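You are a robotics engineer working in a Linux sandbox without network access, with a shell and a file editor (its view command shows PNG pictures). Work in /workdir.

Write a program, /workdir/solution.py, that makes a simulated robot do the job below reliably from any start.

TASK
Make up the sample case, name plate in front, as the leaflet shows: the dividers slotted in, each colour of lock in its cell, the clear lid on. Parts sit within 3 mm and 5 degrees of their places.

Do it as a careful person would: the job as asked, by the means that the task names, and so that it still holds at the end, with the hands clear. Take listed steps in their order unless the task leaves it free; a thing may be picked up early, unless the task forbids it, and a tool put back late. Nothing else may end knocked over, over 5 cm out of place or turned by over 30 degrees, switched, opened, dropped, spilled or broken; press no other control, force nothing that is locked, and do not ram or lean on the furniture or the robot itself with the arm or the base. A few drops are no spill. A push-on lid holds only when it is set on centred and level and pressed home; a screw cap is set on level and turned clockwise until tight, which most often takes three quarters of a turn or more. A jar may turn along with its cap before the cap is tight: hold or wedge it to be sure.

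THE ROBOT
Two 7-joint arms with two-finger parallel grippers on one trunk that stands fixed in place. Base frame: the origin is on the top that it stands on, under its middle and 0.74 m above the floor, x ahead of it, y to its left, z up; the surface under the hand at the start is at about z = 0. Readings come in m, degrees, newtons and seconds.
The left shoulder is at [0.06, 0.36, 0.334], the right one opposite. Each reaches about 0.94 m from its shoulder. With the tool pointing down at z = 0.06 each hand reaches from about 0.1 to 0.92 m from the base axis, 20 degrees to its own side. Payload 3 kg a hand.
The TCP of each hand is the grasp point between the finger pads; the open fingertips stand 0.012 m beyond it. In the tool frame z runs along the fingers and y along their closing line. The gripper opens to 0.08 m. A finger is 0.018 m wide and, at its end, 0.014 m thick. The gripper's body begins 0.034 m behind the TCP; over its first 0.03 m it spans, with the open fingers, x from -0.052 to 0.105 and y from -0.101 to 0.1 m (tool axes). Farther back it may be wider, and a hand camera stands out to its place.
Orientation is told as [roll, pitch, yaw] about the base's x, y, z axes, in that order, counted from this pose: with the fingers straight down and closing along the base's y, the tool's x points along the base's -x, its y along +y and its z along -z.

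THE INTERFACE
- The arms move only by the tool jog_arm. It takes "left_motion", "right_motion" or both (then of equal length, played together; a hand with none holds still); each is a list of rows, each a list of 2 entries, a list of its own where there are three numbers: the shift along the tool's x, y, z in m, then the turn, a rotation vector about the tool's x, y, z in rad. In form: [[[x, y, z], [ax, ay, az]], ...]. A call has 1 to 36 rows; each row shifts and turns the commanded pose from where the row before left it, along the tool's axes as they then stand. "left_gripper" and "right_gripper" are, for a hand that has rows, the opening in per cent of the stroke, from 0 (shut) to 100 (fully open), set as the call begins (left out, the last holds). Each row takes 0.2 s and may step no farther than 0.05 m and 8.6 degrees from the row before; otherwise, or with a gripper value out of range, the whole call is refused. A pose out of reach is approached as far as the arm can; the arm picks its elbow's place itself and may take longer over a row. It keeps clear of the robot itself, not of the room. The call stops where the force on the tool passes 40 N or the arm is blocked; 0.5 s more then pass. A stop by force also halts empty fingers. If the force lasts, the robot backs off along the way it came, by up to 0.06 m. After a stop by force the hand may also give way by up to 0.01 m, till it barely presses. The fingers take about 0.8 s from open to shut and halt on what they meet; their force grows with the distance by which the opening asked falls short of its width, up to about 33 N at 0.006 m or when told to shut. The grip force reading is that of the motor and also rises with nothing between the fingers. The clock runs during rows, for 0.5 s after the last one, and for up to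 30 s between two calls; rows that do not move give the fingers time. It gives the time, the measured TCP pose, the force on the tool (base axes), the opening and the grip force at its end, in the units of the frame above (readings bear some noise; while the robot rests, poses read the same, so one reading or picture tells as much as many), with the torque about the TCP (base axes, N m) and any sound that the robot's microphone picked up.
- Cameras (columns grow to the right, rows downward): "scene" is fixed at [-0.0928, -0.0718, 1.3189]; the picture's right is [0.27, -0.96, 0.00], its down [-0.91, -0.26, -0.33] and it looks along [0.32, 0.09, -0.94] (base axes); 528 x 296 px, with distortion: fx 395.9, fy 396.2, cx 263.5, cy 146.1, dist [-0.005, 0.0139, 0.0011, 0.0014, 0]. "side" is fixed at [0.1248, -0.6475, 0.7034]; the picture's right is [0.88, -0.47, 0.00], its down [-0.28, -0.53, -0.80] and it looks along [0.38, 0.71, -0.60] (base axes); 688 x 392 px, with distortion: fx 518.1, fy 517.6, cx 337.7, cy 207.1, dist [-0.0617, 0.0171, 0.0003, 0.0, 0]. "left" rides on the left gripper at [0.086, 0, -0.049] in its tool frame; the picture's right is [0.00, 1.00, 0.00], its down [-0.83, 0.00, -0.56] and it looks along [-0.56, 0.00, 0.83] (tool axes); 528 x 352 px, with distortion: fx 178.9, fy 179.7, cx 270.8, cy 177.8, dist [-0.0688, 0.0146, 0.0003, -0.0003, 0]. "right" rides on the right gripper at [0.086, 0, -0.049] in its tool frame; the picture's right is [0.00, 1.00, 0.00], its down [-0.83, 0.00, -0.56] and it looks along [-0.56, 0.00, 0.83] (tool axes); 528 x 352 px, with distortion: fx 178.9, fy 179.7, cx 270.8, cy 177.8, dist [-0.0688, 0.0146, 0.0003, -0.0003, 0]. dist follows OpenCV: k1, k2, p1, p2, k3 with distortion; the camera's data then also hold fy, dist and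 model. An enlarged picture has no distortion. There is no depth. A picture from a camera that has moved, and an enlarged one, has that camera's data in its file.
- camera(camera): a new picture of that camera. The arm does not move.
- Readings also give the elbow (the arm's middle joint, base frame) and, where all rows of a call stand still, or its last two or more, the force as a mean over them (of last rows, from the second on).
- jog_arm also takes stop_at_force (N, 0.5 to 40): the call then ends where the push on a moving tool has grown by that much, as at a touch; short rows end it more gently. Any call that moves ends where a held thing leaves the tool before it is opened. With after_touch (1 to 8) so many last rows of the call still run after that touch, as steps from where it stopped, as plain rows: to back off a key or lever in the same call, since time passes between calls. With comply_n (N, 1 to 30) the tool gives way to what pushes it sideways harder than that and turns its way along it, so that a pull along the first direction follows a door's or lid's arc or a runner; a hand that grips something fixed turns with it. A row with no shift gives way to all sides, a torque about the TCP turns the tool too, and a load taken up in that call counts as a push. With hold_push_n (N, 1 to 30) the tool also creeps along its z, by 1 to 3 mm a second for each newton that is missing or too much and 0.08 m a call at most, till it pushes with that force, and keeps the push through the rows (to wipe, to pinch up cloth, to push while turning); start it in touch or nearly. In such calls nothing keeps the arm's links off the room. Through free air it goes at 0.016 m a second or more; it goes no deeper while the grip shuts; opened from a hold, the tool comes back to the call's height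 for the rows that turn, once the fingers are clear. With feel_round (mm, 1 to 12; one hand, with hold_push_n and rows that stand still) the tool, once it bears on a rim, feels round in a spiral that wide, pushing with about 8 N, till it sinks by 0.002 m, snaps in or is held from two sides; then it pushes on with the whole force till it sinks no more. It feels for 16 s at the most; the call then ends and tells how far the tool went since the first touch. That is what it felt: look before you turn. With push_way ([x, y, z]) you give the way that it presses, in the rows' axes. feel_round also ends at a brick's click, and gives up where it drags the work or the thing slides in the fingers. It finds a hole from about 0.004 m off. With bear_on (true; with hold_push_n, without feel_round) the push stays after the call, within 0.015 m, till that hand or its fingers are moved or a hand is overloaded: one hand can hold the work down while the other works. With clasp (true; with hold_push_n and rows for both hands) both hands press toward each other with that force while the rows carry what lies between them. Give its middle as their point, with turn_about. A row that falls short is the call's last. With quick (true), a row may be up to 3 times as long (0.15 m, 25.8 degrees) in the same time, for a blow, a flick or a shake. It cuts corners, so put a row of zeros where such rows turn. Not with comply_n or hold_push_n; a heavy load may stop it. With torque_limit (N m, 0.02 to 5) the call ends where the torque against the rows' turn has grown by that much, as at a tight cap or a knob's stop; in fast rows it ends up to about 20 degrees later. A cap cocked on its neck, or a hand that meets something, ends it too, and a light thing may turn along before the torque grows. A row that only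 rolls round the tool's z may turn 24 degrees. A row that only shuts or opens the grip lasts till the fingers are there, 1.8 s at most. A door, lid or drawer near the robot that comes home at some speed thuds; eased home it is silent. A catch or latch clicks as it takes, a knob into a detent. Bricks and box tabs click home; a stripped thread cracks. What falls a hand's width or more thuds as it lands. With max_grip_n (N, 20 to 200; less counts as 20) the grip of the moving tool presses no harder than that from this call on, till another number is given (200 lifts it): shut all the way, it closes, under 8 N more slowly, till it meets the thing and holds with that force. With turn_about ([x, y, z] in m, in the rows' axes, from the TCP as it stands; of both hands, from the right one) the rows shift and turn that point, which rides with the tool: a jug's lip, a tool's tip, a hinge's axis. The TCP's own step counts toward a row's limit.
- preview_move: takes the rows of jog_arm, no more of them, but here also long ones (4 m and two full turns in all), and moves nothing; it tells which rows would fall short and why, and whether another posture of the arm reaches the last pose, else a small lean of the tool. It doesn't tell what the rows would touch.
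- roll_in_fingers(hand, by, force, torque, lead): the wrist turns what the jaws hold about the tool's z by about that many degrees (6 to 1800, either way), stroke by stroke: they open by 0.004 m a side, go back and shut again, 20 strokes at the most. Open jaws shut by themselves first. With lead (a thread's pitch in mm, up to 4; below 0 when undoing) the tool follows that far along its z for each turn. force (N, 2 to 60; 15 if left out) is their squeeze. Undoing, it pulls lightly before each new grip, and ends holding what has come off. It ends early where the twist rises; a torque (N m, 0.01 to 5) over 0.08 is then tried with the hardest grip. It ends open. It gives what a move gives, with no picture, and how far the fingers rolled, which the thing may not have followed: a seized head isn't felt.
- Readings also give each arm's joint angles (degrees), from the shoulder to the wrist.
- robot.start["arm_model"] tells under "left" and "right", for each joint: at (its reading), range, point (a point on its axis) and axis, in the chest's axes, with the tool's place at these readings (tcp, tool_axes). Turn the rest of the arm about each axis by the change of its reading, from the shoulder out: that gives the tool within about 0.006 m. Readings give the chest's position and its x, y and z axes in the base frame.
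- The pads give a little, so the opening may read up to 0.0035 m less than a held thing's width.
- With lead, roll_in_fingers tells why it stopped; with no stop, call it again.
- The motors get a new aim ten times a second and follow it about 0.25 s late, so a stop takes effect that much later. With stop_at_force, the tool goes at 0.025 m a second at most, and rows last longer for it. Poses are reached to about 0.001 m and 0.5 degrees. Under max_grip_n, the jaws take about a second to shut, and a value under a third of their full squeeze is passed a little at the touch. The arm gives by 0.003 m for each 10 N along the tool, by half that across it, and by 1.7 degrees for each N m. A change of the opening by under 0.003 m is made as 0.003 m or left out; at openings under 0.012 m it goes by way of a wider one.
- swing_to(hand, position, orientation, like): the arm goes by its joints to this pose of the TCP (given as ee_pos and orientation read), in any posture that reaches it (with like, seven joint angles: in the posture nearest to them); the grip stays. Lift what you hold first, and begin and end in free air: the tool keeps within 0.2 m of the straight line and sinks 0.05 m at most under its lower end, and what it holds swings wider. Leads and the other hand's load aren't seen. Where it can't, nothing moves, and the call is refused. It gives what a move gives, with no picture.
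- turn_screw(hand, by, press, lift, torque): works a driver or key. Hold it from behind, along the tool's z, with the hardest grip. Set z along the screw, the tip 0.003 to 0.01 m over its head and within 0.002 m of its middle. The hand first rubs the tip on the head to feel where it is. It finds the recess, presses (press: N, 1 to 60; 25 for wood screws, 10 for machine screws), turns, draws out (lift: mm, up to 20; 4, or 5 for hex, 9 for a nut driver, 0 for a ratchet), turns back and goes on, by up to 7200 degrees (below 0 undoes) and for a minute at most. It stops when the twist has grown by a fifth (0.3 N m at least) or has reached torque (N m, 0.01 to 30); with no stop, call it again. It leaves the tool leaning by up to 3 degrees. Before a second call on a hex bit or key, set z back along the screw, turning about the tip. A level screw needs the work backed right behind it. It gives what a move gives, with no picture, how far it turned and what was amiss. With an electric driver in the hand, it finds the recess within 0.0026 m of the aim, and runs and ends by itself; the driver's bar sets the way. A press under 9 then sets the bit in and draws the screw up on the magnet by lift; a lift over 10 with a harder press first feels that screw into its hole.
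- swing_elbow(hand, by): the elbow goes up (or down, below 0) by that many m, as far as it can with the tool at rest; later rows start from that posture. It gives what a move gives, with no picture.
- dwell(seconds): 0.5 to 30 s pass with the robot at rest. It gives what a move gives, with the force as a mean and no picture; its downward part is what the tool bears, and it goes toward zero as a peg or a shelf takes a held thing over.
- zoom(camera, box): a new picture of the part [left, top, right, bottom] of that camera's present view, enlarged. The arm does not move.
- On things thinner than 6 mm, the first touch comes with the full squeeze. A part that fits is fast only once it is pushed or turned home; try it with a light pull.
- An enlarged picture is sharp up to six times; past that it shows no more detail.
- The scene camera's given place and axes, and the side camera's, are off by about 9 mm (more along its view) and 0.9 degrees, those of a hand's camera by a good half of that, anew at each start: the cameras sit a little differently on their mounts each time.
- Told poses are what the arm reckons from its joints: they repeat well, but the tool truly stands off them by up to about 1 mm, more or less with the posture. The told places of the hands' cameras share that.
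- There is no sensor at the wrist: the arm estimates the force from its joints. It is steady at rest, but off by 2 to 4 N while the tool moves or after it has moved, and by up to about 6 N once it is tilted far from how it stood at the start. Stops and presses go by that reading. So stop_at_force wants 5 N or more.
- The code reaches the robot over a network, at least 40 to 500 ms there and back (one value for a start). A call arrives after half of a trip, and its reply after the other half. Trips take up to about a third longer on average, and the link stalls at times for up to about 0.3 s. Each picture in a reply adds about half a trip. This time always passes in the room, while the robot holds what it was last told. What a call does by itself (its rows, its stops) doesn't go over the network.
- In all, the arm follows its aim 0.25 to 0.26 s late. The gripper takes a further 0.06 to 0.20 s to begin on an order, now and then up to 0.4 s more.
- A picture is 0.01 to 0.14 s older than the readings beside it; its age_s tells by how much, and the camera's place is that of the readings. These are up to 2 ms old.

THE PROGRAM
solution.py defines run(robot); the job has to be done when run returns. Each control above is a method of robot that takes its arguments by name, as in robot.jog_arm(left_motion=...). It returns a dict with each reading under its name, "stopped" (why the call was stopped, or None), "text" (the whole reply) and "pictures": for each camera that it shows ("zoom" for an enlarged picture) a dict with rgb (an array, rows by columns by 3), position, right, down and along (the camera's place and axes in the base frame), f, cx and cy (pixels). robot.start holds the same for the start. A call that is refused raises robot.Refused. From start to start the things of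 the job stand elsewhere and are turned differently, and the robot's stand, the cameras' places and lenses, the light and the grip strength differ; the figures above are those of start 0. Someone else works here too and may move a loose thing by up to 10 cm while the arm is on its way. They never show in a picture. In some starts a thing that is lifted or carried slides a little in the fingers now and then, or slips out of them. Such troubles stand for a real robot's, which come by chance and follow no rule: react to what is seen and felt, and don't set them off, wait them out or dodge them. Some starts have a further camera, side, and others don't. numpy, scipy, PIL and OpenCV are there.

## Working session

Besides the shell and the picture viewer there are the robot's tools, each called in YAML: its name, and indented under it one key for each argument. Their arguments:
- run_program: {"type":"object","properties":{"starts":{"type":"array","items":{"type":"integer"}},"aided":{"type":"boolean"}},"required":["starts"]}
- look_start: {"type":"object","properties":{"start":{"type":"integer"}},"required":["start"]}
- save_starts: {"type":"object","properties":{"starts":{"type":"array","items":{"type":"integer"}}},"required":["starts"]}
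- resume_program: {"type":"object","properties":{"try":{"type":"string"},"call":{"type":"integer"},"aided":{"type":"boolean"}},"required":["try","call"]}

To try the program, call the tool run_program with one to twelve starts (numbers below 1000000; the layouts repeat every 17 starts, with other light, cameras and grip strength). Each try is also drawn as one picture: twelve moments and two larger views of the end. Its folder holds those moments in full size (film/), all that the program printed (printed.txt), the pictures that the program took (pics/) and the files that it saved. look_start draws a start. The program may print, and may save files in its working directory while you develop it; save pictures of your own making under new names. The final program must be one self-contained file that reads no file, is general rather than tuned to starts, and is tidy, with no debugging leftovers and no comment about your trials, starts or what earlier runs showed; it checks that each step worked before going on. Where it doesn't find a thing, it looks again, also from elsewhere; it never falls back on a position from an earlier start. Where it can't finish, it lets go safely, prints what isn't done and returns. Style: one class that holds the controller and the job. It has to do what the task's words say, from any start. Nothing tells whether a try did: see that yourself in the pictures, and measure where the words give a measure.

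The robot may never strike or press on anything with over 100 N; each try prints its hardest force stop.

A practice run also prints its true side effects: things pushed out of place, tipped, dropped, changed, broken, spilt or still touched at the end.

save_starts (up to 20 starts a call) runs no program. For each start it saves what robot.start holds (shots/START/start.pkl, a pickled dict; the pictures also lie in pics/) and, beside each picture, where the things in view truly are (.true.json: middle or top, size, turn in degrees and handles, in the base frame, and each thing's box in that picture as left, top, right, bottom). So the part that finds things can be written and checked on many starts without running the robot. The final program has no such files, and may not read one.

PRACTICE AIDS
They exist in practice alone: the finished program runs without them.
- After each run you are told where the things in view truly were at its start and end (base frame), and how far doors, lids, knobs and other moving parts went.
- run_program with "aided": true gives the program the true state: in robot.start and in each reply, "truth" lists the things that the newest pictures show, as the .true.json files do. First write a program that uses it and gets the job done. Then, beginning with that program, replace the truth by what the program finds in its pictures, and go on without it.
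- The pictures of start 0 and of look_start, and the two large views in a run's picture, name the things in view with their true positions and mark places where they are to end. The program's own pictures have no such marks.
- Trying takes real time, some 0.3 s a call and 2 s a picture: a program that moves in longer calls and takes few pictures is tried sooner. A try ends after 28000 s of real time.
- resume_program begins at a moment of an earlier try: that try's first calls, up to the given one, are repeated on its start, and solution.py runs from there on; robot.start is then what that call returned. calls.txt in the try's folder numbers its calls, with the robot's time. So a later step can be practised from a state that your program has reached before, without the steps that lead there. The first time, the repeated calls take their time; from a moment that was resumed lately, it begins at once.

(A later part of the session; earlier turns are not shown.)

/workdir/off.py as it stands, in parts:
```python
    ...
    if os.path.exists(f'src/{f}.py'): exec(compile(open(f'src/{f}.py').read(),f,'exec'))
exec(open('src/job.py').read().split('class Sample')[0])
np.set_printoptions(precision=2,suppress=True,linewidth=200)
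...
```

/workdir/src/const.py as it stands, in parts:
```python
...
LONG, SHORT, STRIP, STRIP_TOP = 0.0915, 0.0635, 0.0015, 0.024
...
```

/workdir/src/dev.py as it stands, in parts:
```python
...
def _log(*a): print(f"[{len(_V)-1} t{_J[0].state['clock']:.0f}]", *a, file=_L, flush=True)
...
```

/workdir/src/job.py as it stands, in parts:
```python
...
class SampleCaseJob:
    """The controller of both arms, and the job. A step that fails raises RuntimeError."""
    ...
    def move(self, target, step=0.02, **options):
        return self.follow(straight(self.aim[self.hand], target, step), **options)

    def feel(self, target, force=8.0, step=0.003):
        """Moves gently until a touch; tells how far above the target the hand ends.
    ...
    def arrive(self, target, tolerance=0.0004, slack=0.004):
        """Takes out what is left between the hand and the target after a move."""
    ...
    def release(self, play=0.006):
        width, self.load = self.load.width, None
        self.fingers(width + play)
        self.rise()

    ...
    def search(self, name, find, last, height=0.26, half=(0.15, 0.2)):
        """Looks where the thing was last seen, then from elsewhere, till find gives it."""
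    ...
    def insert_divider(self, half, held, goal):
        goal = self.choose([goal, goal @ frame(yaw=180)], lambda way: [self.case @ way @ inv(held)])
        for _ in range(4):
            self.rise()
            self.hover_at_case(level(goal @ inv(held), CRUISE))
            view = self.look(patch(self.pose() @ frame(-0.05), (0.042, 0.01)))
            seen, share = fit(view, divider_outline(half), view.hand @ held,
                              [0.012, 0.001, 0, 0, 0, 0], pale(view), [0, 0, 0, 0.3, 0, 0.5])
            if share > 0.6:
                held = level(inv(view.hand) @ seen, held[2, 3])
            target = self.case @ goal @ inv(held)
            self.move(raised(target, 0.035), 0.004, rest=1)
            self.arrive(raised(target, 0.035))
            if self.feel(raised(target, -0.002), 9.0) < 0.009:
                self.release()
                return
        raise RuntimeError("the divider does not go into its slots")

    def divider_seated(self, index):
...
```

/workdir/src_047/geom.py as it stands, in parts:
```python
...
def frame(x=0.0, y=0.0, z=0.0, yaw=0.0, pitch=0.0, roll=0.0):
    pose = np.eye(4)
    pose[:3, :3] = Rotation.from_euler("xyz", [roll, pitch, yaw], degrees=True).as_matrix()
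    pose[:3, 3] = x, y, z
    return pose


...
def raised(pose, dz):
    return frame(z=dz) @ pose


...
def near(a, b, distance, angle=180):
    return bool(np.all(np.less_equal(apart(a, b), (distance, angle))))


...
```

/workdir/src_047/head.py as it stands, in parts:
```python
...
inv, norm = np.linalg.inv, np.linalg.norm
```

View /workdir/v/a.png

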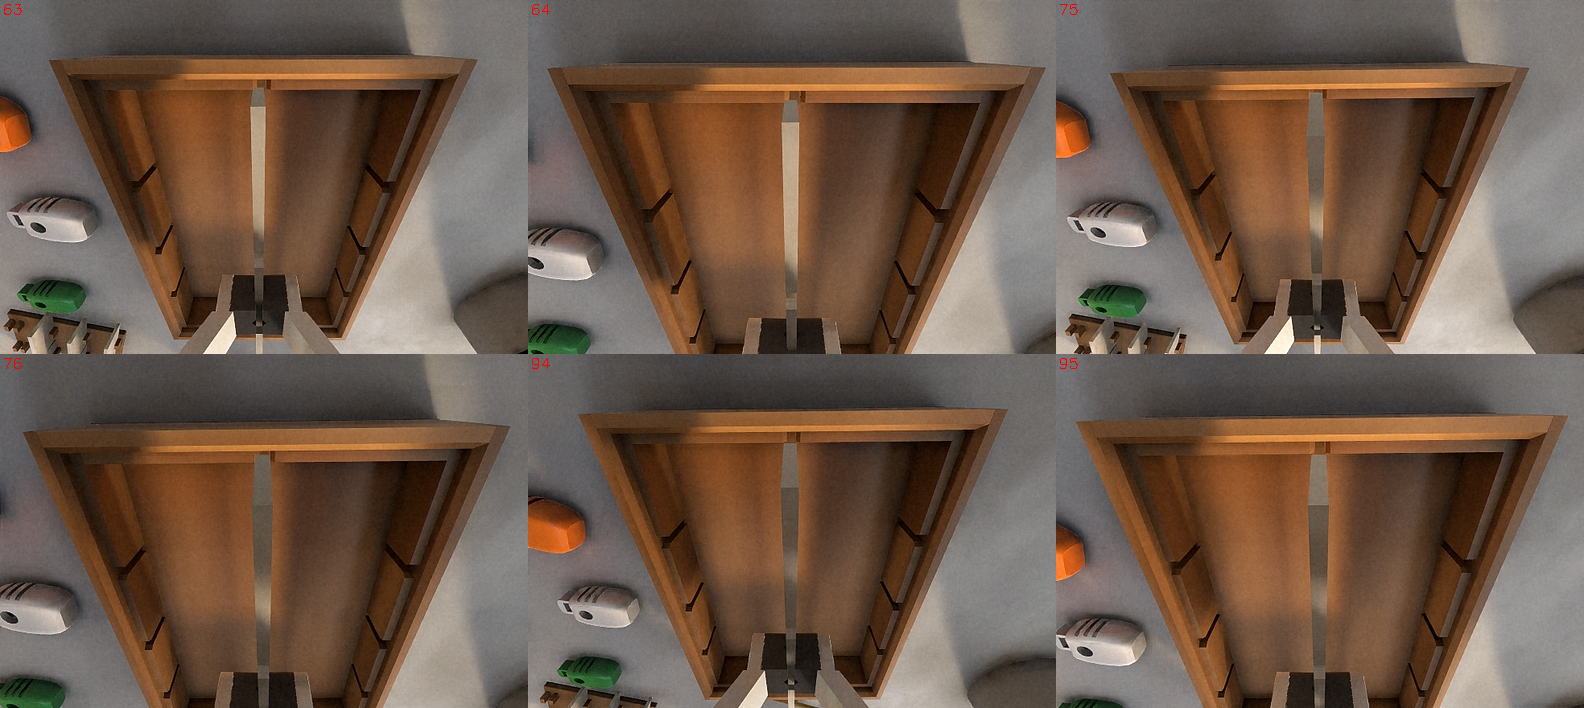

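run_program:
  starts: [154]
  aided: true

```text
start 154: the program ran to its end; ended at 204 s after 76 calls; force stops 0; side effects: none; picture: runs/072_start154/film.png
truly, at the start (base frame, m): sample case middle [0.264, -0.045, 0.019], turned -75.0 degrees; long divider middle [0.494, 0.172, 0.017], turned -100.0 degrees; short divider middle [0.399, 0.188, 0.017], turned -100.0 degrees; short divider middle [0.43, 0.183, 0.017], turned -100.0 degrees; short divider middle [0.462, 0.178, 0.017], turned -100.0 degrees; red sample lock middle [0.497, -0.031, 0.009], turned -85.0 degrees; orange sample lock middle [0.425, -0.079, 0.009], turned -95.0 degrees; yellow sample lock middle [0.467, -0.198, 0.009], turned -68.0 degrees; green sample lock middle [0.422, 0.081, 0.009], turned -87.0 degrees; blue sample lock middle [0.353, -0.206, 0.009], turned -69.0 degrees; purple sample lock middle [0.5, -0.127, 0.009], turned -127.0 degrees; white sample lock middle [0.399, -0.016, 0.009], turned -84.0 degrees; black sample lock middle [0.504, 0.037, 0.009], turned -117.0 degrees; clear case lid middle [0.233, 0.192, 0.012], turned -104.0 degrees; sample leaflet middle [0.649, 0.046, 0.133], turned -90.0 degrees; large spring middle [0.43, -0.283, 0.021], turned -90.0 degrees
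truly, at the end (base frame, m): sample case middle [0.264, -0.045, 0.019], turned -75.0 degrees; long divider middle [0.265, -0.044, 0.018], turned -75.0 degrees; short divider middle [0.383, 0.188, 0.017], turned -99.0 degrees; short divider middle [0.415, 0.185, 0.017], turned -99.0 degrees; short divider middle [0.447, 0.179, 0.017], turned -99.0 degrees; red sample lock middle [0.497, -0.031, 0.009], turned -85.0 degrees; orange sample lock middle [0.425, -0.079, 0.009], turned -95.0 degrees; yellow sample lock middle [0.467, -0.198, 0.009], turned -68.0 degrees; green sample lock middle [0.422, 0.081, 0.009], turned -87.0 degrees; blue sample lock middle [0.353, -0.206, 0.009], turned -69.0 degrees; purple sample lock middle [0.5, -0.127, 0.009], turned -127.0 degrees; white sample lock middle [0.399, -0.016, 0.009], turned -84.0 degrees; black sample lock middle [0.504, 0.037, 0.009], turned -117.0 degrees; clear case lid middle [0.233, 0.192, 0.012], turned -104.0 degrees; large spring middle [0.43, -0.467, 0.021], turned -90.0 degrees; large plunger middle [0.49, -0.511, 0.023], turned -90.0 degrees
The case is made up.
13 worst mm 295.6 deg 66 tilt 0
```

```bash
cd /workdir && tail -16 runs/072_start154/dev.txt | cut -c1-220; echo; grep -h "fit insert_divider" runs/*/dev.txt | grep err | python3 -c "
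import sys,re,numpy as np
E=[]
for l in sys.stdin:
    m=re.search(r'\] ([\d.]+) err \[(.*?)\] (\S+) tilt (\d+)',l)
    if m: E.append([float(m[1])]+list(map(float,m[2].split()))+[float(m[3]),float(m[4])])
E=np.array(E);print(len(E));print(np.quantile(E,[.02,.1,.5,.9,.98],axis=0).round(2))
"; grep -h "feel insert_divider" runs/0[4-7]*/dev.txt | awk '{print int($5)}' | sort -n | uniq -c
```

```text
[14 t129] find_rack [446. 180.  -9.] 3.83
[15 t136] fit take_divider<draw_rack<fetch_divider divider [ 0.1  0.5  0.   0.  -0.  -0.1] 0.90 err [0.8 0.4 0. ] 0.4 tilt 0
[15 t140] feel grasp<take_divider<draw_rack -0.8 [-0.5 -0.3 -0.8  0.  -0.1  0. ] [0.5, 2.5, -0.7]
[15 t141] grasp right [-0.4 -0.3 -0.5 -0.1 -0.1  0. ] 0.0028 [42.0, 45.0, 16.7, 102.9, -20.7, 35.0, -9.2]
[16 t153] find_rack [432.1 182.   -9. ] 3.85
[17 t160] fit take_divider<fetch_divider<slot_divider divider [-0.2  0.3  0.   0.  -0.   0. ] 1.00 err [1.2 0.6 0. ] -0.6 tilt 0
[17 t167] feel grasp<take_divider<fetch_divider 0.3 [-0.6 -0.3  0.3 -0.   0.2  0.1] [1.1, 4.1, -0.1]
[17 t169] grasp right [-0.7 -0.3  0.4 -0.1 -0.3 -0. ] 0.0025 [36.2, 47.5, 16.3, 97.4, -19.6, 37.6, -17.4]
[18 t175] fit refit_case<hover_at_case<insert_divider le case [-0.  -0.  -0.3  0.   0.   0. ] 0.89 err [ 1.7  0.8 -0.1] -0.6 tilt 0
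[19 t175] fit insert_divider<slot_divider<attempt divider [-0.   0.4  0.   0.4  0.   0.1] 0.91 err [ 0.2  0.2 -0.3] -0.5 tilt 0
[19 t180] STOP follow<move<feel stopped in row 13 (right hand): the force on the tool changed by as much as was asked; the commanded pose now  [0.2693, -0.0577, 0.0283] [-0.8, 2.5, -2.8] 0.0025
[19 t185] feel insert_divider<slot_divider<attempt 1.8 [ 0.5  0.1  1.8 -0.1 -0.2  0. ] [-0.7, 3.0, -2.8]
[20 t195] fit refit_case<inspect<divider_seated le case [ 0.9 -0.5 -1.3  0.  -0.  -0.1] 0.88 err [ 2.   0.9 -0. ] -0.7 tilt 0
[20 t195] fit divider_seated<slot_divider<attempt divider [ 1.2  0.   0.8  0.   0.1 -0. ] 0.94 err [0.7 1.  0.8] -0.7 tilt 0
[20 t195] STEP slot in divider 1 True
[20 t204] END [('lon', '1.0', '0', '0', '-0.7', '-0.7'), ('sho', '230.0', '66', '0', '149.5', '-174.8'), ('sho', '247.2', '66', '0', '138.3', '-204.9'), ('sho', '265.2', '66', '0', '124.3', '-234.2'), ('red', '228.0', '1

286
[[ 0.71 -1.03 -1.1  -0.73 -0.73  0.  ]
 [ 0.91 -0.6  -0.55 -0.5  -0.5   0.  ]
 [ 1.   -0.    0.    0.1   0.    0.  ]
 [ 1.    0.6   0.7   2.15  0.6   1.  ]
 [ 1.    1.1   1.    4.05  0.9   2.  ]]
      6 1
     20 2
      5 3
      2 4
      1 7
      1 11
      1 25
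```

```bash
cd /workdir && python3 - <<'E'
s=open('src/job.py').read()
old='''            target = self.case @ goal @ inv(held)
            self.move(raised(target, 0.035), 0.004, rest=1)
            self.arrive(raised(target, 0.035))
            if self.feel(raised(target, -0.002), 9.0) < 0.009:
                self.release()
                return
        raise RuntimeError("the divider does not go into its slots")
'''
new='''            if self.push_home(self.case @ goal @ inv(held)):
                self.release()
                return
        raise RuntimeError("the divider does not go into its slots")

    def push_home(self, target):
        """Lowers a divider, feeling to both sides for its slots; tells whether it went in."""
        self.move(raised(target, 0.035), 0.004, rest=1)
        self.arrive(raised(target, 0.035))
        height = self.feel(raised(target, -0.002), 9.0)
        for aside in (0.0015, -0.0015):
            if height > 0.009:
                bottom = target @ frame(0, aside, -0.002)
                self.move(raised(bottom, height), 0.001, stop_at_force=16, rest=1)
                height = self.feel(bottom, 16.0, 0.002)
        return height <= 0.009
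'''
assert old in s
open('src/job.py','w').write(s.replace(old,new))
E
cat > src/exp5.py <<'E'

_ONLY = 'divider'; _DONE = set()
_push = SampleCaseJob.push_home; _seen = []
def _push_home(j, target):
    if not any(near(target, t, .01, 10) for t in _seen):
        _seen.append(target); rng = np.random.default_rng(int(abs(target[0, 3]) * 1e7))
        half = LONG if len(_seen) == 1 else SHORT
        pivot = rng.choice([-.0775, 2 * half - .0775]); err = rng.choice([-1, 1]) * rng.uniform(.0013, .0024)
        _log('INJECT', round(pivot, 3), round(err * 1000, 1))
        target = target @ frame(pivot, yaw=np.degrees(err / 2 / half)) @ frame(-pivot)
    r = _push(j, target); _log('PUSH', r); return r
SampleCaseJob.push_home = _push_home
E
./build.sh "dev.py exp5.py"; cat src/geom.py
```

```text
1850 solution.py

# ---------------------------------------------------------------- geometry

def frame(x=0.0, y=0.0, z=0.0, yaw=0.0, pitch=0.0, roll=0.0):
    pose = np.eye(4)
    pose[:3, :3] = Rotation.from_euler("xyz", [roll, pitch, yaw], degrees=True).as_matrix()
    pose[:3, 3] = x, y, z
    return pose


def place(pose, points):
    return np.asarray(points, float) @ pose[:3, :3].T + pose[:3, 3]


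def wrap(angle, period=360.0):
    return (angle + period / 2) % period - period / 2


def yaw_of(pose):
    return np.degrees(np.arctan2(pose[1, 0], pose[0, 0]))


def tilt_of(pose):
    return np.degrees(np.arccos(np.clip(pose[2, 2], -1, 1)))


def level(pose, z=0.0):
    return frame(pose[0, 3], pose[1, 3], z, yaw_of(pose))


def raised(pose, dz):
    return frame(z=dz) @ pose


def apart(a, b):
    """The distance and the angle between two poses."""
    turn = Rotation.from_matrix(a[:3, :3].T @ b[:3, :3])
    return norm(a[:3, 3] - b[:3, 3]), np.degrees(turn.magnitude())


def near(a, b, distance, angle=180):
    return bool(np.all(np.less_equal(apart(a, b), (distance, angle))))


def straight(a, b, step):
    """Poses that lead from a to b in a straight line."""
    distance, angle = apart(a, b)
    count = int(max(distance / step, angle / min(8.0, step * 800))) + 1
    turn = Rotation.from_matrix(a[:3, :3].T @ b[:3, :3]).as_rotvec()
    poses = []
    for share in np.arange(1, count + 1) / count:
        pose = np.eye(4)
        pose[:3, :3] = a[:3, :3] @ Rotation.from_rotvec(turn * share).as_matrix()
        pose[:3, 3] = a[:3, 3] + share * (b[:3, 3] - a[:3, 3])
        poses.append(pose)
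    return poses


def polar(hand, pose):
    """Radius and bearing from the shoulder, height, wrist turn, pitch and roll."""
    dx, dy = pose[:2, 3] - SHOULDER * [1, SIDE[hand]]
    bearing = np.degrees(np.arctan2(dy, dx))
    roll, pitch, yaw = Rotation.from_matrix(pose[:3, :3]).as_euler("xyz", degrees=True)
    wrist = wrap(SIDE[hand] * (yaw - bearing) - WRIST_MIDDLE) + WRIST_MIDDLE
    return np.array([np.hypot(dx, dy), bearing, pose[2, 3], wrist, pitch, roll])


def from_polar(hand, radius, bearing, z, wrist, pitch, roll):
    x, y = SHOULDER * [1, SIDE[hand]] + frame(yaw=bearing)[:2, 0] * radius
    return frame(x, y, z, bearing + SIDE[hand] * wrist, pitch, roll)


def resting_pose(hand, rest):
    radius, outward, z = rest
    return from_polar(hand, radius, SIDE[hand] * outward, z, 0, 0, 0)
```

run_program:
  starts: [154,1,2,3,5,6]
  aided: true

```text
start 154: the program ran to its end; ended at 351 s after 151 calls; force stops 0; side effects: none; picture: runs/073_start154/film.png
truly, at the start (base frame, m): sample case middle [0.264, -0.045, 0.019], turned -75.0 degrees; long divider middle [0.494, 0.172, 0.017], turned -100.0 degrees; short divider middle [0.399, 0.188, 0.017], turned -100.0 degrees; short divider middle [0.43, 0.183, 0.017], turned -100.0 degrees; short divider middle [0.462, 0.178, 0.017], turned -100.0 degrees; red sample lock middle [0.497, -0.031, 0.009], turned -85.0 degrees; orange sample lock middle [0.425, -0.079, 0.009], turned -95.0 degrees; yellow sample lock middle [0.467, -0.198, 0.009], turned -68.0 degrees; green sample lock middle [0.422, 0.081, 0.009], turned -87.0 degrees; blue sample lock middle [0.353, -0.206, 0.009], turned -69.0 degrees; purple sample lock middle [0.5, -0.127, 0.009], turned -127.0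 degrees; white sample lock middle [0.399, -0.016, 0.009], turned -84.0 degrees; black sample lock middle [0.504, 0.037, 0.009], turned -117.0 degrees; clear case lid middle [0.233, 0.192, 0.012], turned -104.0 degrees; sample leaflet middle [0.649, 0.046, 0.133], turned -90.0 degrees; large spring middle [0.43, -0.283, 0.021], turned -90.0 degrees
truly, at the end (base frame, m): sample case middle [0.264, -0.045, 0.019], turned -75.0 degrees; long divider middle [0.264, -0.045, 0.018], turned -75.0 degrees; short divider middle [0.253, -0.002, 0.018], turned -165.0 degrees; short divider middle [0.265, -0.045, 0.018], turned -165.0 degrees; short divider middle [0.276, -0.088, 0.018], turned -165.0 degrees; red sample lock middle [0.497, -0.031, 0.009], turned -85.0 degrees; orange sample lock middle [0.425, -0.079, 0.009], turned -95.0 degrees; yellow sample lock middle [0.467, -0.198, 0.009], turned -68.0 degrees; green sample lock middle [0.422, 0.081, 0.009], turned -87.0 degrees; blue sample lock middle [0.353, -0.206, 0.009], turned -69.0 degrees; purple sample lock middle [0.5, -0.127, 0.009], turned -127.0 degrees; white sample lock middle [0.399, -0.016, 0.009], turned -84.0 degrees; black sample lock middle [0.504, 0.037, 0.009], turned -117.0 degrees; clear case lid middle [0.233, 0.192, 0.012], turned -104.0 degrees; large spring middle [0.43, -0.467, 0.021], turned -90.0 degrees; large plunger middle [0.49, -0.511, 0.023], turned -90.0 degrees
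The case is made up.
13 worst mm 295.6 deg 52 tilt 0

start 1: the program ran to its end; ended at 1351 s after 500 calls; force stops 1, the hardest at 40 N; side effects: none; picture: runs/073_start1/film.png
truly, at the start (base frame, m): sample case middle [0.264, -0.045, 0.019], turned -76.0 degrees; long divider middle [0.494, 0.172, 0.017], turned -100.0 degrees; short divider middle [0.399, 0.188, 0.017], turned -100.0 degrees; short divider middle [0.43, 0.183, 0.017], turned -100.0 degrees; short divider middle [0.462, 0.177, 0.017], turned -100.0 degrees; red sample lock middle [0.497, -0.031, 0.009], turned -85.0 degrees; orange sample lock middle [0.425, -0.079, 0.009], turned -95.0 degrees; yellow sample lock middle [0.467, -0.198, 0.009], turned -68.0 degrees; green sample lock middle [0.422, 0.081, 0.009], turned -88.0 degrees; blue sample lock middle [0.353, -0.206, 0.009], turned -69.0 degrees; purple sample lock middle [0.5, -0.127, 0.009], turned -127.0 degrees; white sample lock middle [0.399, -0.016, 0.009], turned -84.0 degrees; black sample lock middle [0.504, 0.037, 0.009], turned -117.0 degrees; clear case lid middle [0.233, 0.192, 0.012], turned -104.0 degrees; sample leaflet middle [0.649, 0.046, 0.133], turned -90.0 degrees; lock leaflet middle [0.639, -0.42, 0.133], turned -90.0 degrees
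truly, at the end (base frame, m): sample case middle [0.376, 0.091, 0.029], turned -89.0 degrees; long divider middle [0.376, 0.091, 0.028], turned -89.0 degrees; short divider middle [0.375, 0.136, 0.028], turned -180.0 degrees; short divider middle [0.376, 0.091, 0.028], turned -179.0 degrees; short divider middle [0.471, 0.205, 0.015], turned -84.0 degrees; red sample lock middle [0.497, -0.031, 0.009], turned -85.0 degrees; orange sample lock middle [0.425, -0.079, 0.009], turned -95.0 degrees; yellow sample lock middle [0.467, -0.198, 0.009], turned -68.0 degrees; green sample lock middle [0.444, 0.03, 0.009], turned -88.0 degrees; blue sample lock middle [0.353, -0.206, 0.009], turned -69.0 degrees; purple sample lock middle [0.5, -0.127, 0.009], turned -127.0 degrees; white sample lock middle [0.443, -0.034, 0.009], turned -108.0 degrees; black sample lock middle [0.504, 0.037, 0.009], turned -117.0 degrees; clear case lid middle [0.232, 0.191, 0.012], turned -104.0 degrees; large spring middle [0.43, -0.467, 0.021], turned -90.0 degrees; large plunger middle [0.49, -0.511, 0.023], turned -90.0 degrees
slot in divider 4: the case has been moved out of the way
slot in divider 4: the case cannot be measured
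slot in divider 4: the case cannot be measured
slot in divider 4: the case cannot be measured
slot in divider 4: the divider has fallen too near the leaflet
slot in divider 4: the case cannot be measured
slot in divider 4: the divider has fallen too near the leaflet
slot in divider 4: the case cannot be measured
slot in divider 4: the case cannot be measured
slot in divider 4: the case has been moved out of the way
Not done: slot in divider 4, lay in the red lock, lay in the orange lock, lay in the yellow lock, lay in the green lock, lay in the blue lock, lay in the purple lock, lay in the white lock, lay in the black lock, put the lid on.
13 worst mm 364.2 deg 84 tilt 90

start 2: the program ran to its end; ended at 373 s after 168 calls; force stops 0; side effects: none; picture: runs/073_start2/film.png
truly, at the start (base frame, m): sample case middle [0.273, -0.037, 0.019], turned -85.0 degrees; long divider middle [0.474, 0.185, 0.017], turned -107.0 degrees; short divider middle [0.382, 0.213, 0.017], turned -107.0 degrees; short divider middle [0.413, 0.204, 0.017], turned -107.0 degrees; short divider middle [0.443, 0.195, 0.017], turned -107.0 degrees; red sample lock middle [0.496, -0.006, 0.009], turned 97.0 degrees; orange sample lock middle [0.344, -0.192, 0.009], turned -128.0 degrees; yellow sample lock middle [0.494, -0.136, 0.009], turned -95.0 degrees; green sample lock middle [0.402, 0.042, 0.009], turned -84.0 degrees; blue sample lock middle [0.43, -0.079, 0.009], turned -61.0 degrees; purple sample lock middle [0.418, -0.17, 0.009], turned -58.0 degrees; white sample lock middle [0.409, -0.017, 0.009], turned -92.0 degrees; black sample lock middle [0.489, 0.064, 0.009], turned -93.0 degrees; clear case lid middle [0.223, 0.205, 0.012], turned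 -94.0 degrees; sample leaflet middle [0.648, 0.113, 0.133], turned -90.0 degrees; lock leaflet middle [0.639, -0.42, 0.133], turned -90.0 degrees
truly, at the end (base frame, m): sample case middle [0.272, -0.038, 0.019], turned -86.0 degrees; long divider middle [0.273, -0.038, 0.018], turned -87.0 degrees; short divider middle [0.27, 0.007, 0.018], turned -177.0 degrees; short divider middle [0.273, -0.037, 0.018], turned -176.0 degrees; short divider middle [0.275, -0.082, 0.018], turned -177.0 degrees; red sample lock middle [0.496, -0.006, 0.009], turned 97.0 degrees; orange sample lock middle [0.344, -0.192, 0.009], turned -128.0 degrees; yellow sample lock middle [0.494, -0.136, 0.009], turned -95.0 degrees; green sample lock middle [0.402, 0.042, 0.009], turned -84.0 degrees; blue sample lock middle [0.43, -0.079, 0.009], turned -61.0 degrees; purple sample lock middle [0.418, -0.17, 0.009], turned -58.0 degrees; white sample lock middle [0.409, -0.017, 0.009], turned -92.0 degrees; black sample lock middle [0.489, 0.064, 0.009], turned -93.0 degrees; clear case lid middle [0.223, 0.205, 0.012], turned -94.0 degrees; large spring middle [0.43, -0.467, 0.021], turned -90.0 degrees; large plunger middle [0.49, -0.511, 0.023], turned -90.0 degrees
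The case is made up.
13 worst mm 296.8 deg 177 tilt 0

start 3: the program ran to its end; ended at 335 s after 146 calls; force stops 0; side effects: none; picture: runs/073_start3/film.png
truly, at the start (base frame, m): sample case middle [0.27, -0.037, 0.019], turned -84.0 degrees; long divider middle [0.49, 0.22, 0.017], turned -91.0 degrees; short divider middle [0.394, 0.222, 0.017], turned -91.0 degrees; short divider middle [0.426, 0.221, 0.017], turned -91.0 degrees; short divider middle [0.458, 0.22, 0.017], turned -91.0 degrees; red sample lock middle [0.493, -0.023, 0.009], turned -93.0 degrees; orange sample lock middle [0.405, -0.075, 0.009], turned -97.0 degrees; yellow sample lock middle [0.489, -0.19, 0.009], turned 21.0 degrees; green sample lock middle [0.407, 0.05, 0.009], turned -63.0 degrees; blue sample lock middle [0.385, -0.183, 0.009], turned -51.0 degrees; purple sample lock middle [0.493, -0.116, 0.009], turned -75.0 degrees; white sample lock middle [0.412, -0.014, 0.009], turned -77.0 degrees; black sample lock middle [0.485, 0.061, 0.009], turned -69.0 degrees; clear case lid middle [0.287, 0.189, 0.012], turned -86.0 degrees; large spring middle [0.43, -0.283, 0.021], turned -90.0 degrees; sample leaflet middle [0.641, 0.076, 0.133], turned -90.0 degrees
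truly, at the end (base frame, m): sample case middle [0.27, -0.037, 0.019], turned -84.0 degrees; long divider middle [0.27, -0.037, 0.018], turned -84.0 degrees; short divider middle [0.265, 0.007, 0.018], turned -174.0 degrees; short divider middle [0.271, -0.037, 0.018], turned -174.0 degrees; short divider middle [0.275, -0.082, 0.018], turned -175.0 degrees; red sample lock middle [0.493, -0.023, 0.009], turned -93.0 degrees; orange sample lock middle [0.405, -0.075, 0.009], turned -97.0 degrees; yellow sample lock middle [0.489, -0.19, 0.009], turned 21.0 degrees; green sample lock middle [0.407, 0.05, 0.009], turned -63.0 degrees; blue sample lock middle [0.385, -0.183, 0.009], turned -51.0 degrees; purple sample lock middle [0.493, -0.116, 0.009], turned -75.0 degrees; white sample lock middle [0.412, -0.014, 0.009], turned -77.0 degrees; black sample lock middle [0.485, 0.061, 0.009], turned -69.0 degrees; clear case lid middle [0.287, 0.189, 0.012], turned -86.0 degrees; large spring middle [0.43, -0.467, 0.021], turned -90.0 degrees; large plunger middle [0.49, -0.511, 0.023], turned -90.0 degrees
The case is made up.
13 worst mm 291.4 deg 105 tilt 0

start 5: the program ran to its end; ended at 451 s after 218 calls; force stops 0; side effects: none; picture: runs/073_start5/film.png
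truly, at the start (base frame, m): sample case middle [0.265, -0.131, 0.019], turned -77.0 degrees; long divider middle [0.493, 0.192, 0.017], turned -82.0 degrees; short divider middle [0.398, 0.179, 0.017], turned -82.0 degrees; short divider middle [0.43, 0.183, 0.017], turned -82.0 degrees; short divider middle [0.462, 0.187, 0.017], turned -82.0 degrees; red sample lock middle [0.472, 0.07, 0.009], turned -90.0 degrees; orange sample lock middle [0.424, -0.116, 0.009], turned -94.0 degrees; yellow sample lock middle [0.503, -0.191, 0.009], turned -87.0 degrees; green sample lock middle [0.408, 0.056, 0.009], turned -87.0 degrees; blue sample lock middle [0.423, -0.199, 0.009], turned -59.0 degrees; purple sample lock middle [0.502, -0.084, 0.009], turned -91.0 degrees; white sample lock middle [0.431, -0.019, 0.009], turned -77.0 degrees; black sample lock middle [0.503, -0.005, 0.009], turned -96.0 degrees; clear case lid middle [0.258, 0.135, 0.012], turned -118.0 degrees; sample leaflet middle [0.639, 0.01, 0.133], turned -90.0 degrees; large spring middle [0.43, -0.333, 0.021], turned -90.0 degrees
truly, at the end (base frame, m): sample case middle [0.261, -0.126, 0.019], turned -74.0 degrees; long divider middle [0.262, -0.126, 0.018], turned -74.0 degrees; short divider middle [0.25, -0.083, 0.018], turned 16.0 degrees; short divider middle [0.262, -0.126, 0.018], turned 16.0 degrees; short divider middle [0.274, -0.169, 0.018], turned 16.0 degrees; red sample lock middle [0.472, 0.07, 0.009], turned -90.0 degrees; orange sample lock middle [0.424, -0.116, 0.009], turned -94.0 degrees; yellow sample lock middle [0.503, -0.191, 0.009], turned -87.0 degrees; green sample lock middle [0.408, 0.056, 0.009], turned -87.0 degrees; blue sample lock middle [0.423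, -0.199, 0.009], turned -59.0 degrees; purple sample lock middle [0.502, -0.084, 0.009], turned -91.0 degrees; white sample lock middle [0.431, -0.019, 0.009], turned -77.0 degrees; black sample lock middle [0.503, -0.005, 0.009], turned -96.0 degrees; clear case lid middle [0.258, 0.135, 0.012], turned -118.0 degrees; large spring middle [0.43, -0.517, 0.021], turned -90.0 degrees; large spring middle [0.43, -0.471, 0.021], turned -90.0 degrees
The case is made up.
13 worst mm 318.5 deg 44 tilt 0

start 6: the program ran to its end; ended at 594 s after 261 calls; force stops 0; side effects: none; picture: runs/073_start6/film.png
truly, at the start (base frame, m): sample case middle [0.267, -0.062, 0.019], turned -114.0 degrees; long divider middle [0.476, 0.21, 0.017], turned -104.0 degrees; short divider middle [0.383, 0.232, 0.017], turned -104.0 degrees; short divider middle [0.414, 0.225, 0.017], turned -104.0 degrees; short divider middle [0.445, 0.217, 0.017], turned -104.0 degrees; red sample lock middle [0.496, -0.012, 0.009], turned -90.0 degrees; orange sample lock middle [0.428, -0.075, 0.009], turned -92.0 degrees; yellow sample lock middle [0.497, -0.199, 0.009], turned -121.0 degrees; green sample lock middle [0.386, 0.093, 0.009], turned -95.0 degrees; blue sample lock middle [0.415, -0.136, 0.009], turned -64.0 degrees; purple sample lock middle [0.503, -0.071, 0.009], turned -103.0 degrees; white sample lock middle [0.416, -0.009, 0.009], turned -85.0 degrees; black sample lock middle [0.485, 0.042, 0.009], turned -94.0 degrees; clear case lid middle [0.224, 0.2, 0.012], turned -123.0 degrees; sample leaflet middle [0.642, 0.061, 0.133], turned -90.0 degrees; lock leaflet middle [0.639, -0.42, 0.133], turned -90.0 degrees
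truly, at the end (base frame, m): sample case middle [0.258, -0.065, 0.019], turned -117.0 degrees; long divider middle [0.259, -0.065, 0.018], turned -117.0 degrees; short divider middle [0.279, -0.025, 0.018], turned 153.0 degrees; short divider middle [0.258, -0.065, 0.018], turned 153.0 degrees; short divider middle [0.239, -0.105, 0.018], turned 153.0 degrees; red sample lock middle [0.496, -0.012, 0.009], turned -90.0 degrees; orange sample lock middle [0.428, -0.075, 0.009], turned -92.0 degrees; yellow sample lock middle [0.497, -0.199, 0.009], turned -121.0 degrees; green sample lock middle [0.386, 0.093, 0.009], turned -95.0 degrees; blue sample lock middle [0.415, -0.136, 0.009], turned -64.0 degrees; purple sample lock middle [0.503, -0.071, 0.009], turned -103.0 degrees; white sample lock middle [0.416, -0.009, 0.009], turned -85.0 degrees; black sample lock middle [0.485, 0.042, 0.009], turned -94.0 degrees; clear case lid middle [0.224, 0.2, 0.012], turned -123.0 degrees; large spring middle [0.43, -0.467, 0.021], turned -90.0 degrees; large plunger middle [0.49, -0.511, 0.023], turned -90.0 degrees
slot in divider 3: the divider does not go into its slots
The case is made up.
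13 worst mm 323.1 deg 53 tilt 0
```

```bash
cd /workdir && for s in 154 1 2 3 5 6; do echo == $s; grep -E "INJECT|feel push_home|PUSH|fit insert_div|TROUBLE" runs/073_start$s/dev.txt | awk '/INJECT/{printf "\n%s %s inj %s %s:", $1,$2,$4,$5} /feel/{printf " %s",$5} /PUSH/{printf " %s;",$4} /fit/{printf " (tilt %s)",$NF} /TROUBLE/{printf " TROUBLE"}'; echo; done
```

```text
== 154
 (tilt 0)
[19 t165] inj -0.078 1.8: 1.9 True; (tilt 0)
[24 t214] inj 0.05 2.1: 1.8 True; (tilt 1)
[29 t264] inj -0.078 2.0: 24.5 20.2 1.8 True; (tilt 0)
[34 t328] inj -0.078 1.6: 1.9 True;
== 1
 (tilt 0)
[19 t186] inj 0.106 -1.4: 2.0 True; (tilt 0)
[24 t244] inj -0.078 1.3: 2.1 True; (tilt 0)
[29 t301] inj -0.078 -2.1: 1.9 True; (tilt 0)
[34 t357] inj -0.078 1.8: 20.2 20.0 19.9 False; TROUBLE TROUBLE TROUBLE TROUBLE TROUBLE TROUBLE TROUBLE TROUBLE TROUBLE TROUBLE
== 2
 (tilt 0)
[17 t142] inj 0.106 2.4: 17.8 16.0 16.0 False; (tilt 8) 14.2 1.7 True; (tilt 0)
[24 t231] inj -0.078 -1.5: 2.0 True; (tilt 0)
[29 t279] inj -0.078 1.8: 25.9 20.2 2.1 True; (tilt 0)
[34 t348] inj 0.05 -2.3: 1.9 True;
== 3
 (tilt 0)
[19 t166] inj -0.078 1.5: 1.9 True; (tilt 4)
[24 t210] inj -0.078 -1.5: 5.1 True; (tilt 0)
[29 t264] inj 0.05 2.0: 2.0 True; (tilt 0)
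[34 t313] inj 0.05 -1.6: 1.7 True;
== 5
 (tilt 0)
[19 t178] inj -0.078 2.3: 12.7 12.5 12.4 False; (tilt 8) 12.8 12.4 10.9 False; (tilt 7) 10.5 8.7 True; (tilt 0)
[28 t303] inj -0.078 1.4: 2.5 True; (tilt 0)
[33 t352] inj 0.05 2.3: 17.3 6.8 True; (tilt 0)
[38 t426] inj -0.078 2.4: 2.1 True;
== 6
 (tilt 0)
[19 t179] inj -0.078 -2.3: 1.8 True; (tilt 0)
[24 t229] inj -0.078 -2.0: 1.8 True; (tilt 0)
[29 t279] inj 0.05 -2.3: 16.1 15.9 15.9 False; (tilt 8) 15.1 14.4 13.9 False; (tilt 8)
[33 t347] inj 0.05 1.5: 13.6 12.9 13.1 False; (tilt 15) 12.9 13.0 13.0 False; TROUBLE (tilt 0) 1.8 True; (tilt 0)
[48 t566] inj 0.05 -1.4: 2.1 True;
```

```bash
cd /workdir && awk '/STEP slot in divider 3/{f=1} f' runs/073_start1/dev.txt | sed 's/the force on the tool changed by as much as was asked; the commanded pose now//' | cut -c1-200 | head -90
```

```text
[30 t321] STEP slot in divider 3 True
[31 t334] find_rack [422.1 182.   -9. ] 1.00
[32 t343] fit take_divider<fetch_divider<slot_divider divider [ 0.4  1.   0.  -0.  -0.  -0. ] 0.78 err [0.5 0.6 0. ] -0.5 tilt 0
[32 t348] feel grasp<take_divider<fetch_divider -0.1 [ 0.1 -0.2 -0.1  0.   0.1 -0.1] [0.5, 1.0, -1.9]
[32 t350] grasp right [ 0.1 -0.2  0.1 -0.   0.  -0.1] 0.0027 [40.9, 48.3, 16.2, 95.7, -19.6, 38.8, -13.1]
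[33 t357] fit refit_case<hover_at_case<insert_divider le case [ 0.2  0.  -0.3  0.   0.  -0.1] 0.88 err [ 0.1 -0.1  0.1] 0.1 tilt 0
[34 t357] fit insert_divider<slot_divider<attempt divider [-0.1  0.1 -0.   0.   0.  -0.1] 1.00 err [ 0.2  0.5 -0.2] -0.1 tilt 0
[34 t357] INJECT -0.078 1.8
[34 t365] STOP follow<move<feel stopped in row 6 (right hand):  l [0.2882, -0.0835, 0.0516] [0.1, 0.3, -2.3] 0.0027
[34 t369] STOP follow<move<feel stopped in row 4 (right hand):  l [0.2876, -0.0835, 0.0465] [-0.4, -0.6, 1.6] 0.0027
[34 t373] STOP follow<move<feel stopped in row 3 (right hand):  l [0.2876, -0.0836, 0.0463] [-0.5, -0.3, 0.6] 0.0027
[34 t376] feel push_home<insert_divider<slot_divider 20.2 [-0.7  0.6 20.2 -0.3  0.1  0.2] [-0.1, 0.1, -0.7]
[34 t378] STOP follow<move<feel stopped in row 5 (right hand):  l [0.2889, -0.0829, 0.0461] [-1.3, 0.9, -1.5] 0.0027
[34 t382] STOP follow<move<feel stopped in row 4 (right hand):  l [0.2887, -0.0831, 0.0461] [-2.2, 0.5, -1.2] 0.0027
[34 t385] feel push_home<insert_divider<slot_divider 20.0 [ 0.4 -0.7 20.   0.2  0.1 -0.3] [-2.5, 0.1, -1.2]
[34 t387] STOP follow<move<feel stopped in row 4 (right hand):  l [0.289, -0.0846, 0.0459] [-0.2, 0.2, -1.4] 0.0027
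[34 t391] STOP follow<move<feel stopped in row 4 (right hand):  l [0.2891, -0.0846, 0.0459] [-1.1, 0.1, 0.6] 0.0027
[34 t395] feel push_home<insert_divider<slot_divider 19.9 [ 0.4  0.7 19.9 -0.1 -0.3  0.1] [-0.3, 0.7, -0.6]
[34 t395] PUSH False
[35 t398] fit refit_case<hover_at_case<insert_divider le case [-0.1 -0.5  3.7  0.   0.   0.1] 0.39 err [  0.1  -4.2 -18.7] 0.4 tilt 6
[36 t402] find_case [ 345.4 -148.5  103.9] 0.57
[36 t412] STOP follow<move<arrive stopped in row 3 (right hand): the force on the tool passed its limit at 40 N (the readings are from after the [0.4394, 0.1959, 0.0419] [-0.3, 0.3, -1.0] 0.0028
[36 t415] STOP follow<move<feel stopped in row 3 (right hand):  l [0.4399, 0.1959, 0.0419] [-0.3, 0.9, -1.3] 0.0028
[36 t418] STOP follow<move<feel stopped in row 3 (right hand):  l [0.4398, 0.1961, 0.0419] [-0.3, 1.2, -0.7] 0.0028
[36 t422] feel let_go<attempt<run 14.8 [ 0.8 -0.1 14.8  0.  -0.   0. ] [-0.3, 1.5, -0.9]
[36 t426] TROUBLE the case has been moved out of the way right 
[37 t435] fit refit_case<inspect<top_view le case [ 0.6 -1.8 -3.9  0.  -0.  -0.1] 0.07 err [ -24.6 -240.6  -14.4] 26.7 tilt 5
[38 t439] find_case [381.3  92.5  74.5] 0.86
[39 t444] fit refit_case<inspect<top_view le case [-1.7 -2.4  4.3 -0.  -0.   0.1] 0.46 err [ 0.1  4.2 -6.6] 2.6 tilt 5
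[40 t448] find_case [379.4  85.6  73.3] 0.71
[41 t452] fit refit_case<inspect<top_view le case [ 0.1  0.4 -0.5  0.  -0.   0.1] 0.50 err [  6.5  -5.1 -11.6] -1.1 tilt 5
[42 t456] find_case [379.1  86.2  73.5] 0.71
[43 t461] fit refit_case<inspect<top_view le case [ 0.3  0.9 -0.1 -0.  -0.   0.1] 0.48 err [  6.2  -4.8 -11.1] -1.1 tilt 5
[44 t464] find_case [379.2  86.1  73.5] 0.70
[44 t464] TROUBLE the case cannot be measured right 
[45 t474] fit refit_case<inspect<top_view le case [ 0.6  1.1  0.5  0.  -0.   0.1] 0.47 err [  6.5  -5.1 -11.3] -1.1 tilt 5
[46 t478] find_case [379.2  86.1  73.5] 0.71
[47 t482] fit refit_case<inspect<top_view le case [ 0.2  0.6 -0.3  0.  -0.   0.1] 0.49 err [  6.6  -5.  -11.3] -1.1 tilt 5
[48 t486] find_case [379.1  85.9  73.5] 0.71
[49 t491] fit refit_case<inspect<top_view le case [ 0.7  1.3  1.   0.  -0.   0.1] 0.48 err [  6.8  -5.2 -11.5] -1.1 tilt 5
[50 t494] find_case [379.2  86.3  73.5] 0.70
[51 t499] fit refit_case<inspect<top_view le case [ 1.2  1.9  2.  -0.  -0.   0.1] 0.52 err [ 5.6 -3.8 -9. ] -1.1 tilt 5
[52 t503] find_case [380.9  83.9  73.3] 0.65
[52 t503] TROUBLE the case cannot be measured right 
[53 t513] fit refit_case<inspect<top_view le case [ 0.6  0.9  0.6  0.  -0.   0.1] 0.56 err [  6.2  -4.5 -10.4] -1.1 tilt 5
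[53 t524] feel grasp<set_case<attempt 0.1 [-0.  -0.   0.1 -0.   0.1  0. ] [0.5, 0.4, -1.3]
[53 t526] grasp right [ 0.1  0.   0.1 -0.3  0.1  0. ] 0.0099 [27.5, 42.1, 29.9, 112.2, -35.8, 34.8, -81.8]
[54 t539] fit refit_case<inspect<top_view le case [ 0.8  1.8  1.7  0.  -0.  -0. ] 0.47 err [  2.   -5.9 -10.3] -1.1 tilt 5
[54 t552] feel grasp<set_case<attempt -0.2 [-0.6 -0.7 -0.2  0.3 -0.1 -0.1] [0.4, 1.0, -1.4]
[54 t554] grasp right [-0.6 -0.6 -0.6 -0.1 -0.   0.4] 0.0099 [31.8, 40.9, 22.1, 110.3, -26.4, 33.7, -53.0]
[55 t567] fit refit_case<inspect<divider_seated le case [-1.   1.2  3.8 -0.  -0.  -0.1] 0.59 err [-1.4  0.4 -3.7] 0.2 tilt 9
[56 t573] find_case [377.2  88.3   0.2] 0.75
[57 t579] fit refit_case<inspect<divider_seated le case [-1.6  1.3  5.7 -0.  -0.  -0.2] 0.55 err [-1.7  0.5 -3.4] 0.1 tilt 9
[57 t579] fit divider_seated<slot_divider<attempt divider [ -0.6  -0.  -13.7  -0.   -9.    0. ] 0.38 err [ -5.1 -44.2 -23.9] 0.1 tilt 9
[58 t585] stray (array([484.5, 208.2,  12.2, -82.9]), np.True_, -2) [([0.471, 0.206, 0.015], -84.0, 90)]
[59 t598] stray (array([482.3, 208. ,  14.8, -83.6]), np.True_, 1) [([0.471, 0.206, 0.015], -84.0, 90)]
[59 t615] STOP follow<move<feel stopped in row 13 (right hand):   [0.4709, 0.2068, 0.0254] [-1.9, 0.4, -2.1] 0.0349
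[59 t621] STOP follow<move<feel stopped in row 3 (right hand):  l [0.471, 0.2068, 0.0254] [-1.8, -0.2, -1.8] 0.035
[59 t624] feel pinch<shelve<retrieve_divider 7.7 [-0.  -0.7  7.7  0.1  0.2  0.2] [-1.8, -0.3, -2.0]
[59 t627] pinch right 0.0232
[60 t634] fit refit_case<hover_at_case<shelve le case [-1.4  2.7 -0.9  0.  -0.  -0. ] 0.50 err [-0.6 -0.6 -9.8] 0.0 tilt 8
[61 t637] find_case [377.6  37.3  -0.1] 0.23
[62 t642] find_case [377.9  89.6  -0.4] 0.60
[63 t646] fit refit_case<hover_at_case<shelve le case [ 1.7  1.4  3.2 -0.   0.  -0.2] 0.40 err [ 2.3 -2.3 -7.2] -2.9 tilt 8
[64 t649] find_case [386.6 134.3  78.6] 0.27
[65 t653] find_case [381.1  90.1  -0.7] 0.62
[66 t657] fit refit_case<hover_at_case<shelve le case [ 0.8  2.1  4.2 -0.   0.   0.2] 0.38 err [ 1.9 -2.1 -7.6] -2.6 tilt 8
[67 t660] find_case [388.3 134.7  78.7] 0.28
[68 t666] find_case [380.6  89.9  -0.7] 0.65
[69 t670] fit refit_case<hover_at_case<shelve le case [ 2.   0.8  1.4  0.  -0.  -0.2] 0.40 err [  2.7  -3.3 -10. ] -2.9 tilt 8
[70 t673] find_case [388.9 135.7  79.2] 0.28
[71 t678] find_case [381.   89.9  -0.7] 0.65
[72 t682] fit refit_case<hover_at_case<shelve le case [ 1.6  1.7  3.8 -0.  -0.  -0.1] 0.41 err [ 2.2 -2.5 -7.6] -2.9 tilt 8
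[73 t686] find_case [389.2 135.9  79.2] 0.25
[74 t690] find_case [380.5  90.1  -0.7] 0.65
[74 t703] feel let_go<attempt<run 1.4 [ 0.   0.3  1.4  0.1 -0.  -0.1] [-0.7, 0.9, 0.3]
[74 t708] TROUBLE the case cannot be measured right 
[75 t715] fit refit_case<inspect<divider_seated le case [-1.2  1.3  4.1  0.  -0.  -0.2] 0.54 err [-1.5  0.4 -3.7] 0.2 tilt 8
[76 t721] find_case [378.4  92.7   3.3] 0.53
[77 t725] find_case [379.   92.4   3.8] 0.52
[78 t729] find_case [406.7  62.9  90.4] 0.78
[79 t742] fit refit_case<inspect<divider_seated le case [-2.5  2.2  2.   0.   0.  -0.1] 0.32 err [ 30.8 -25.8  -7.8] 0.4 tilt 8
[80 t752] find_case [377.2  88.   -1.1] 0.87
[81 t759] fit refit_case<inspect<divider_seated le case [ 1.9  1.6  4.  -0.  -0.  -0.1] 0.52 err [ 2.4  0.3 -7.3] 0.3 tilt 8
[82 t765] find_case [376.8  88.4   0.3] 0.77
[83 t771] fit refit_case<inspect<divider_seated le case [-1.8  1.2  3.8 -0.  -0.  -0.1] 0.55 err [-1.6  0.7 -3.5] 0.2 tilt 8
[83 t771] fit divider_seated<slot_divider<attempt divider [  0.8   0.  -26.6   0.    2.9  -0. ] 0.35 err [  0.  -44.  -36.6] 0.2 tilt 9
[84 t777] stray (array([485. , 208.4,  11.4, -83.2]), np.True_, -2) [([0.471, 0.206, 0.014], -84.0, 90)]
[85 t791] stray (array([482.3, 207.9,  14.6, -84. ]), np.True_, 1) [([0.471, 0.206, 0.014], -84.0, 90)]
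[85 t791] TROUBLE the divider has fallen too near the leaflet right 
```

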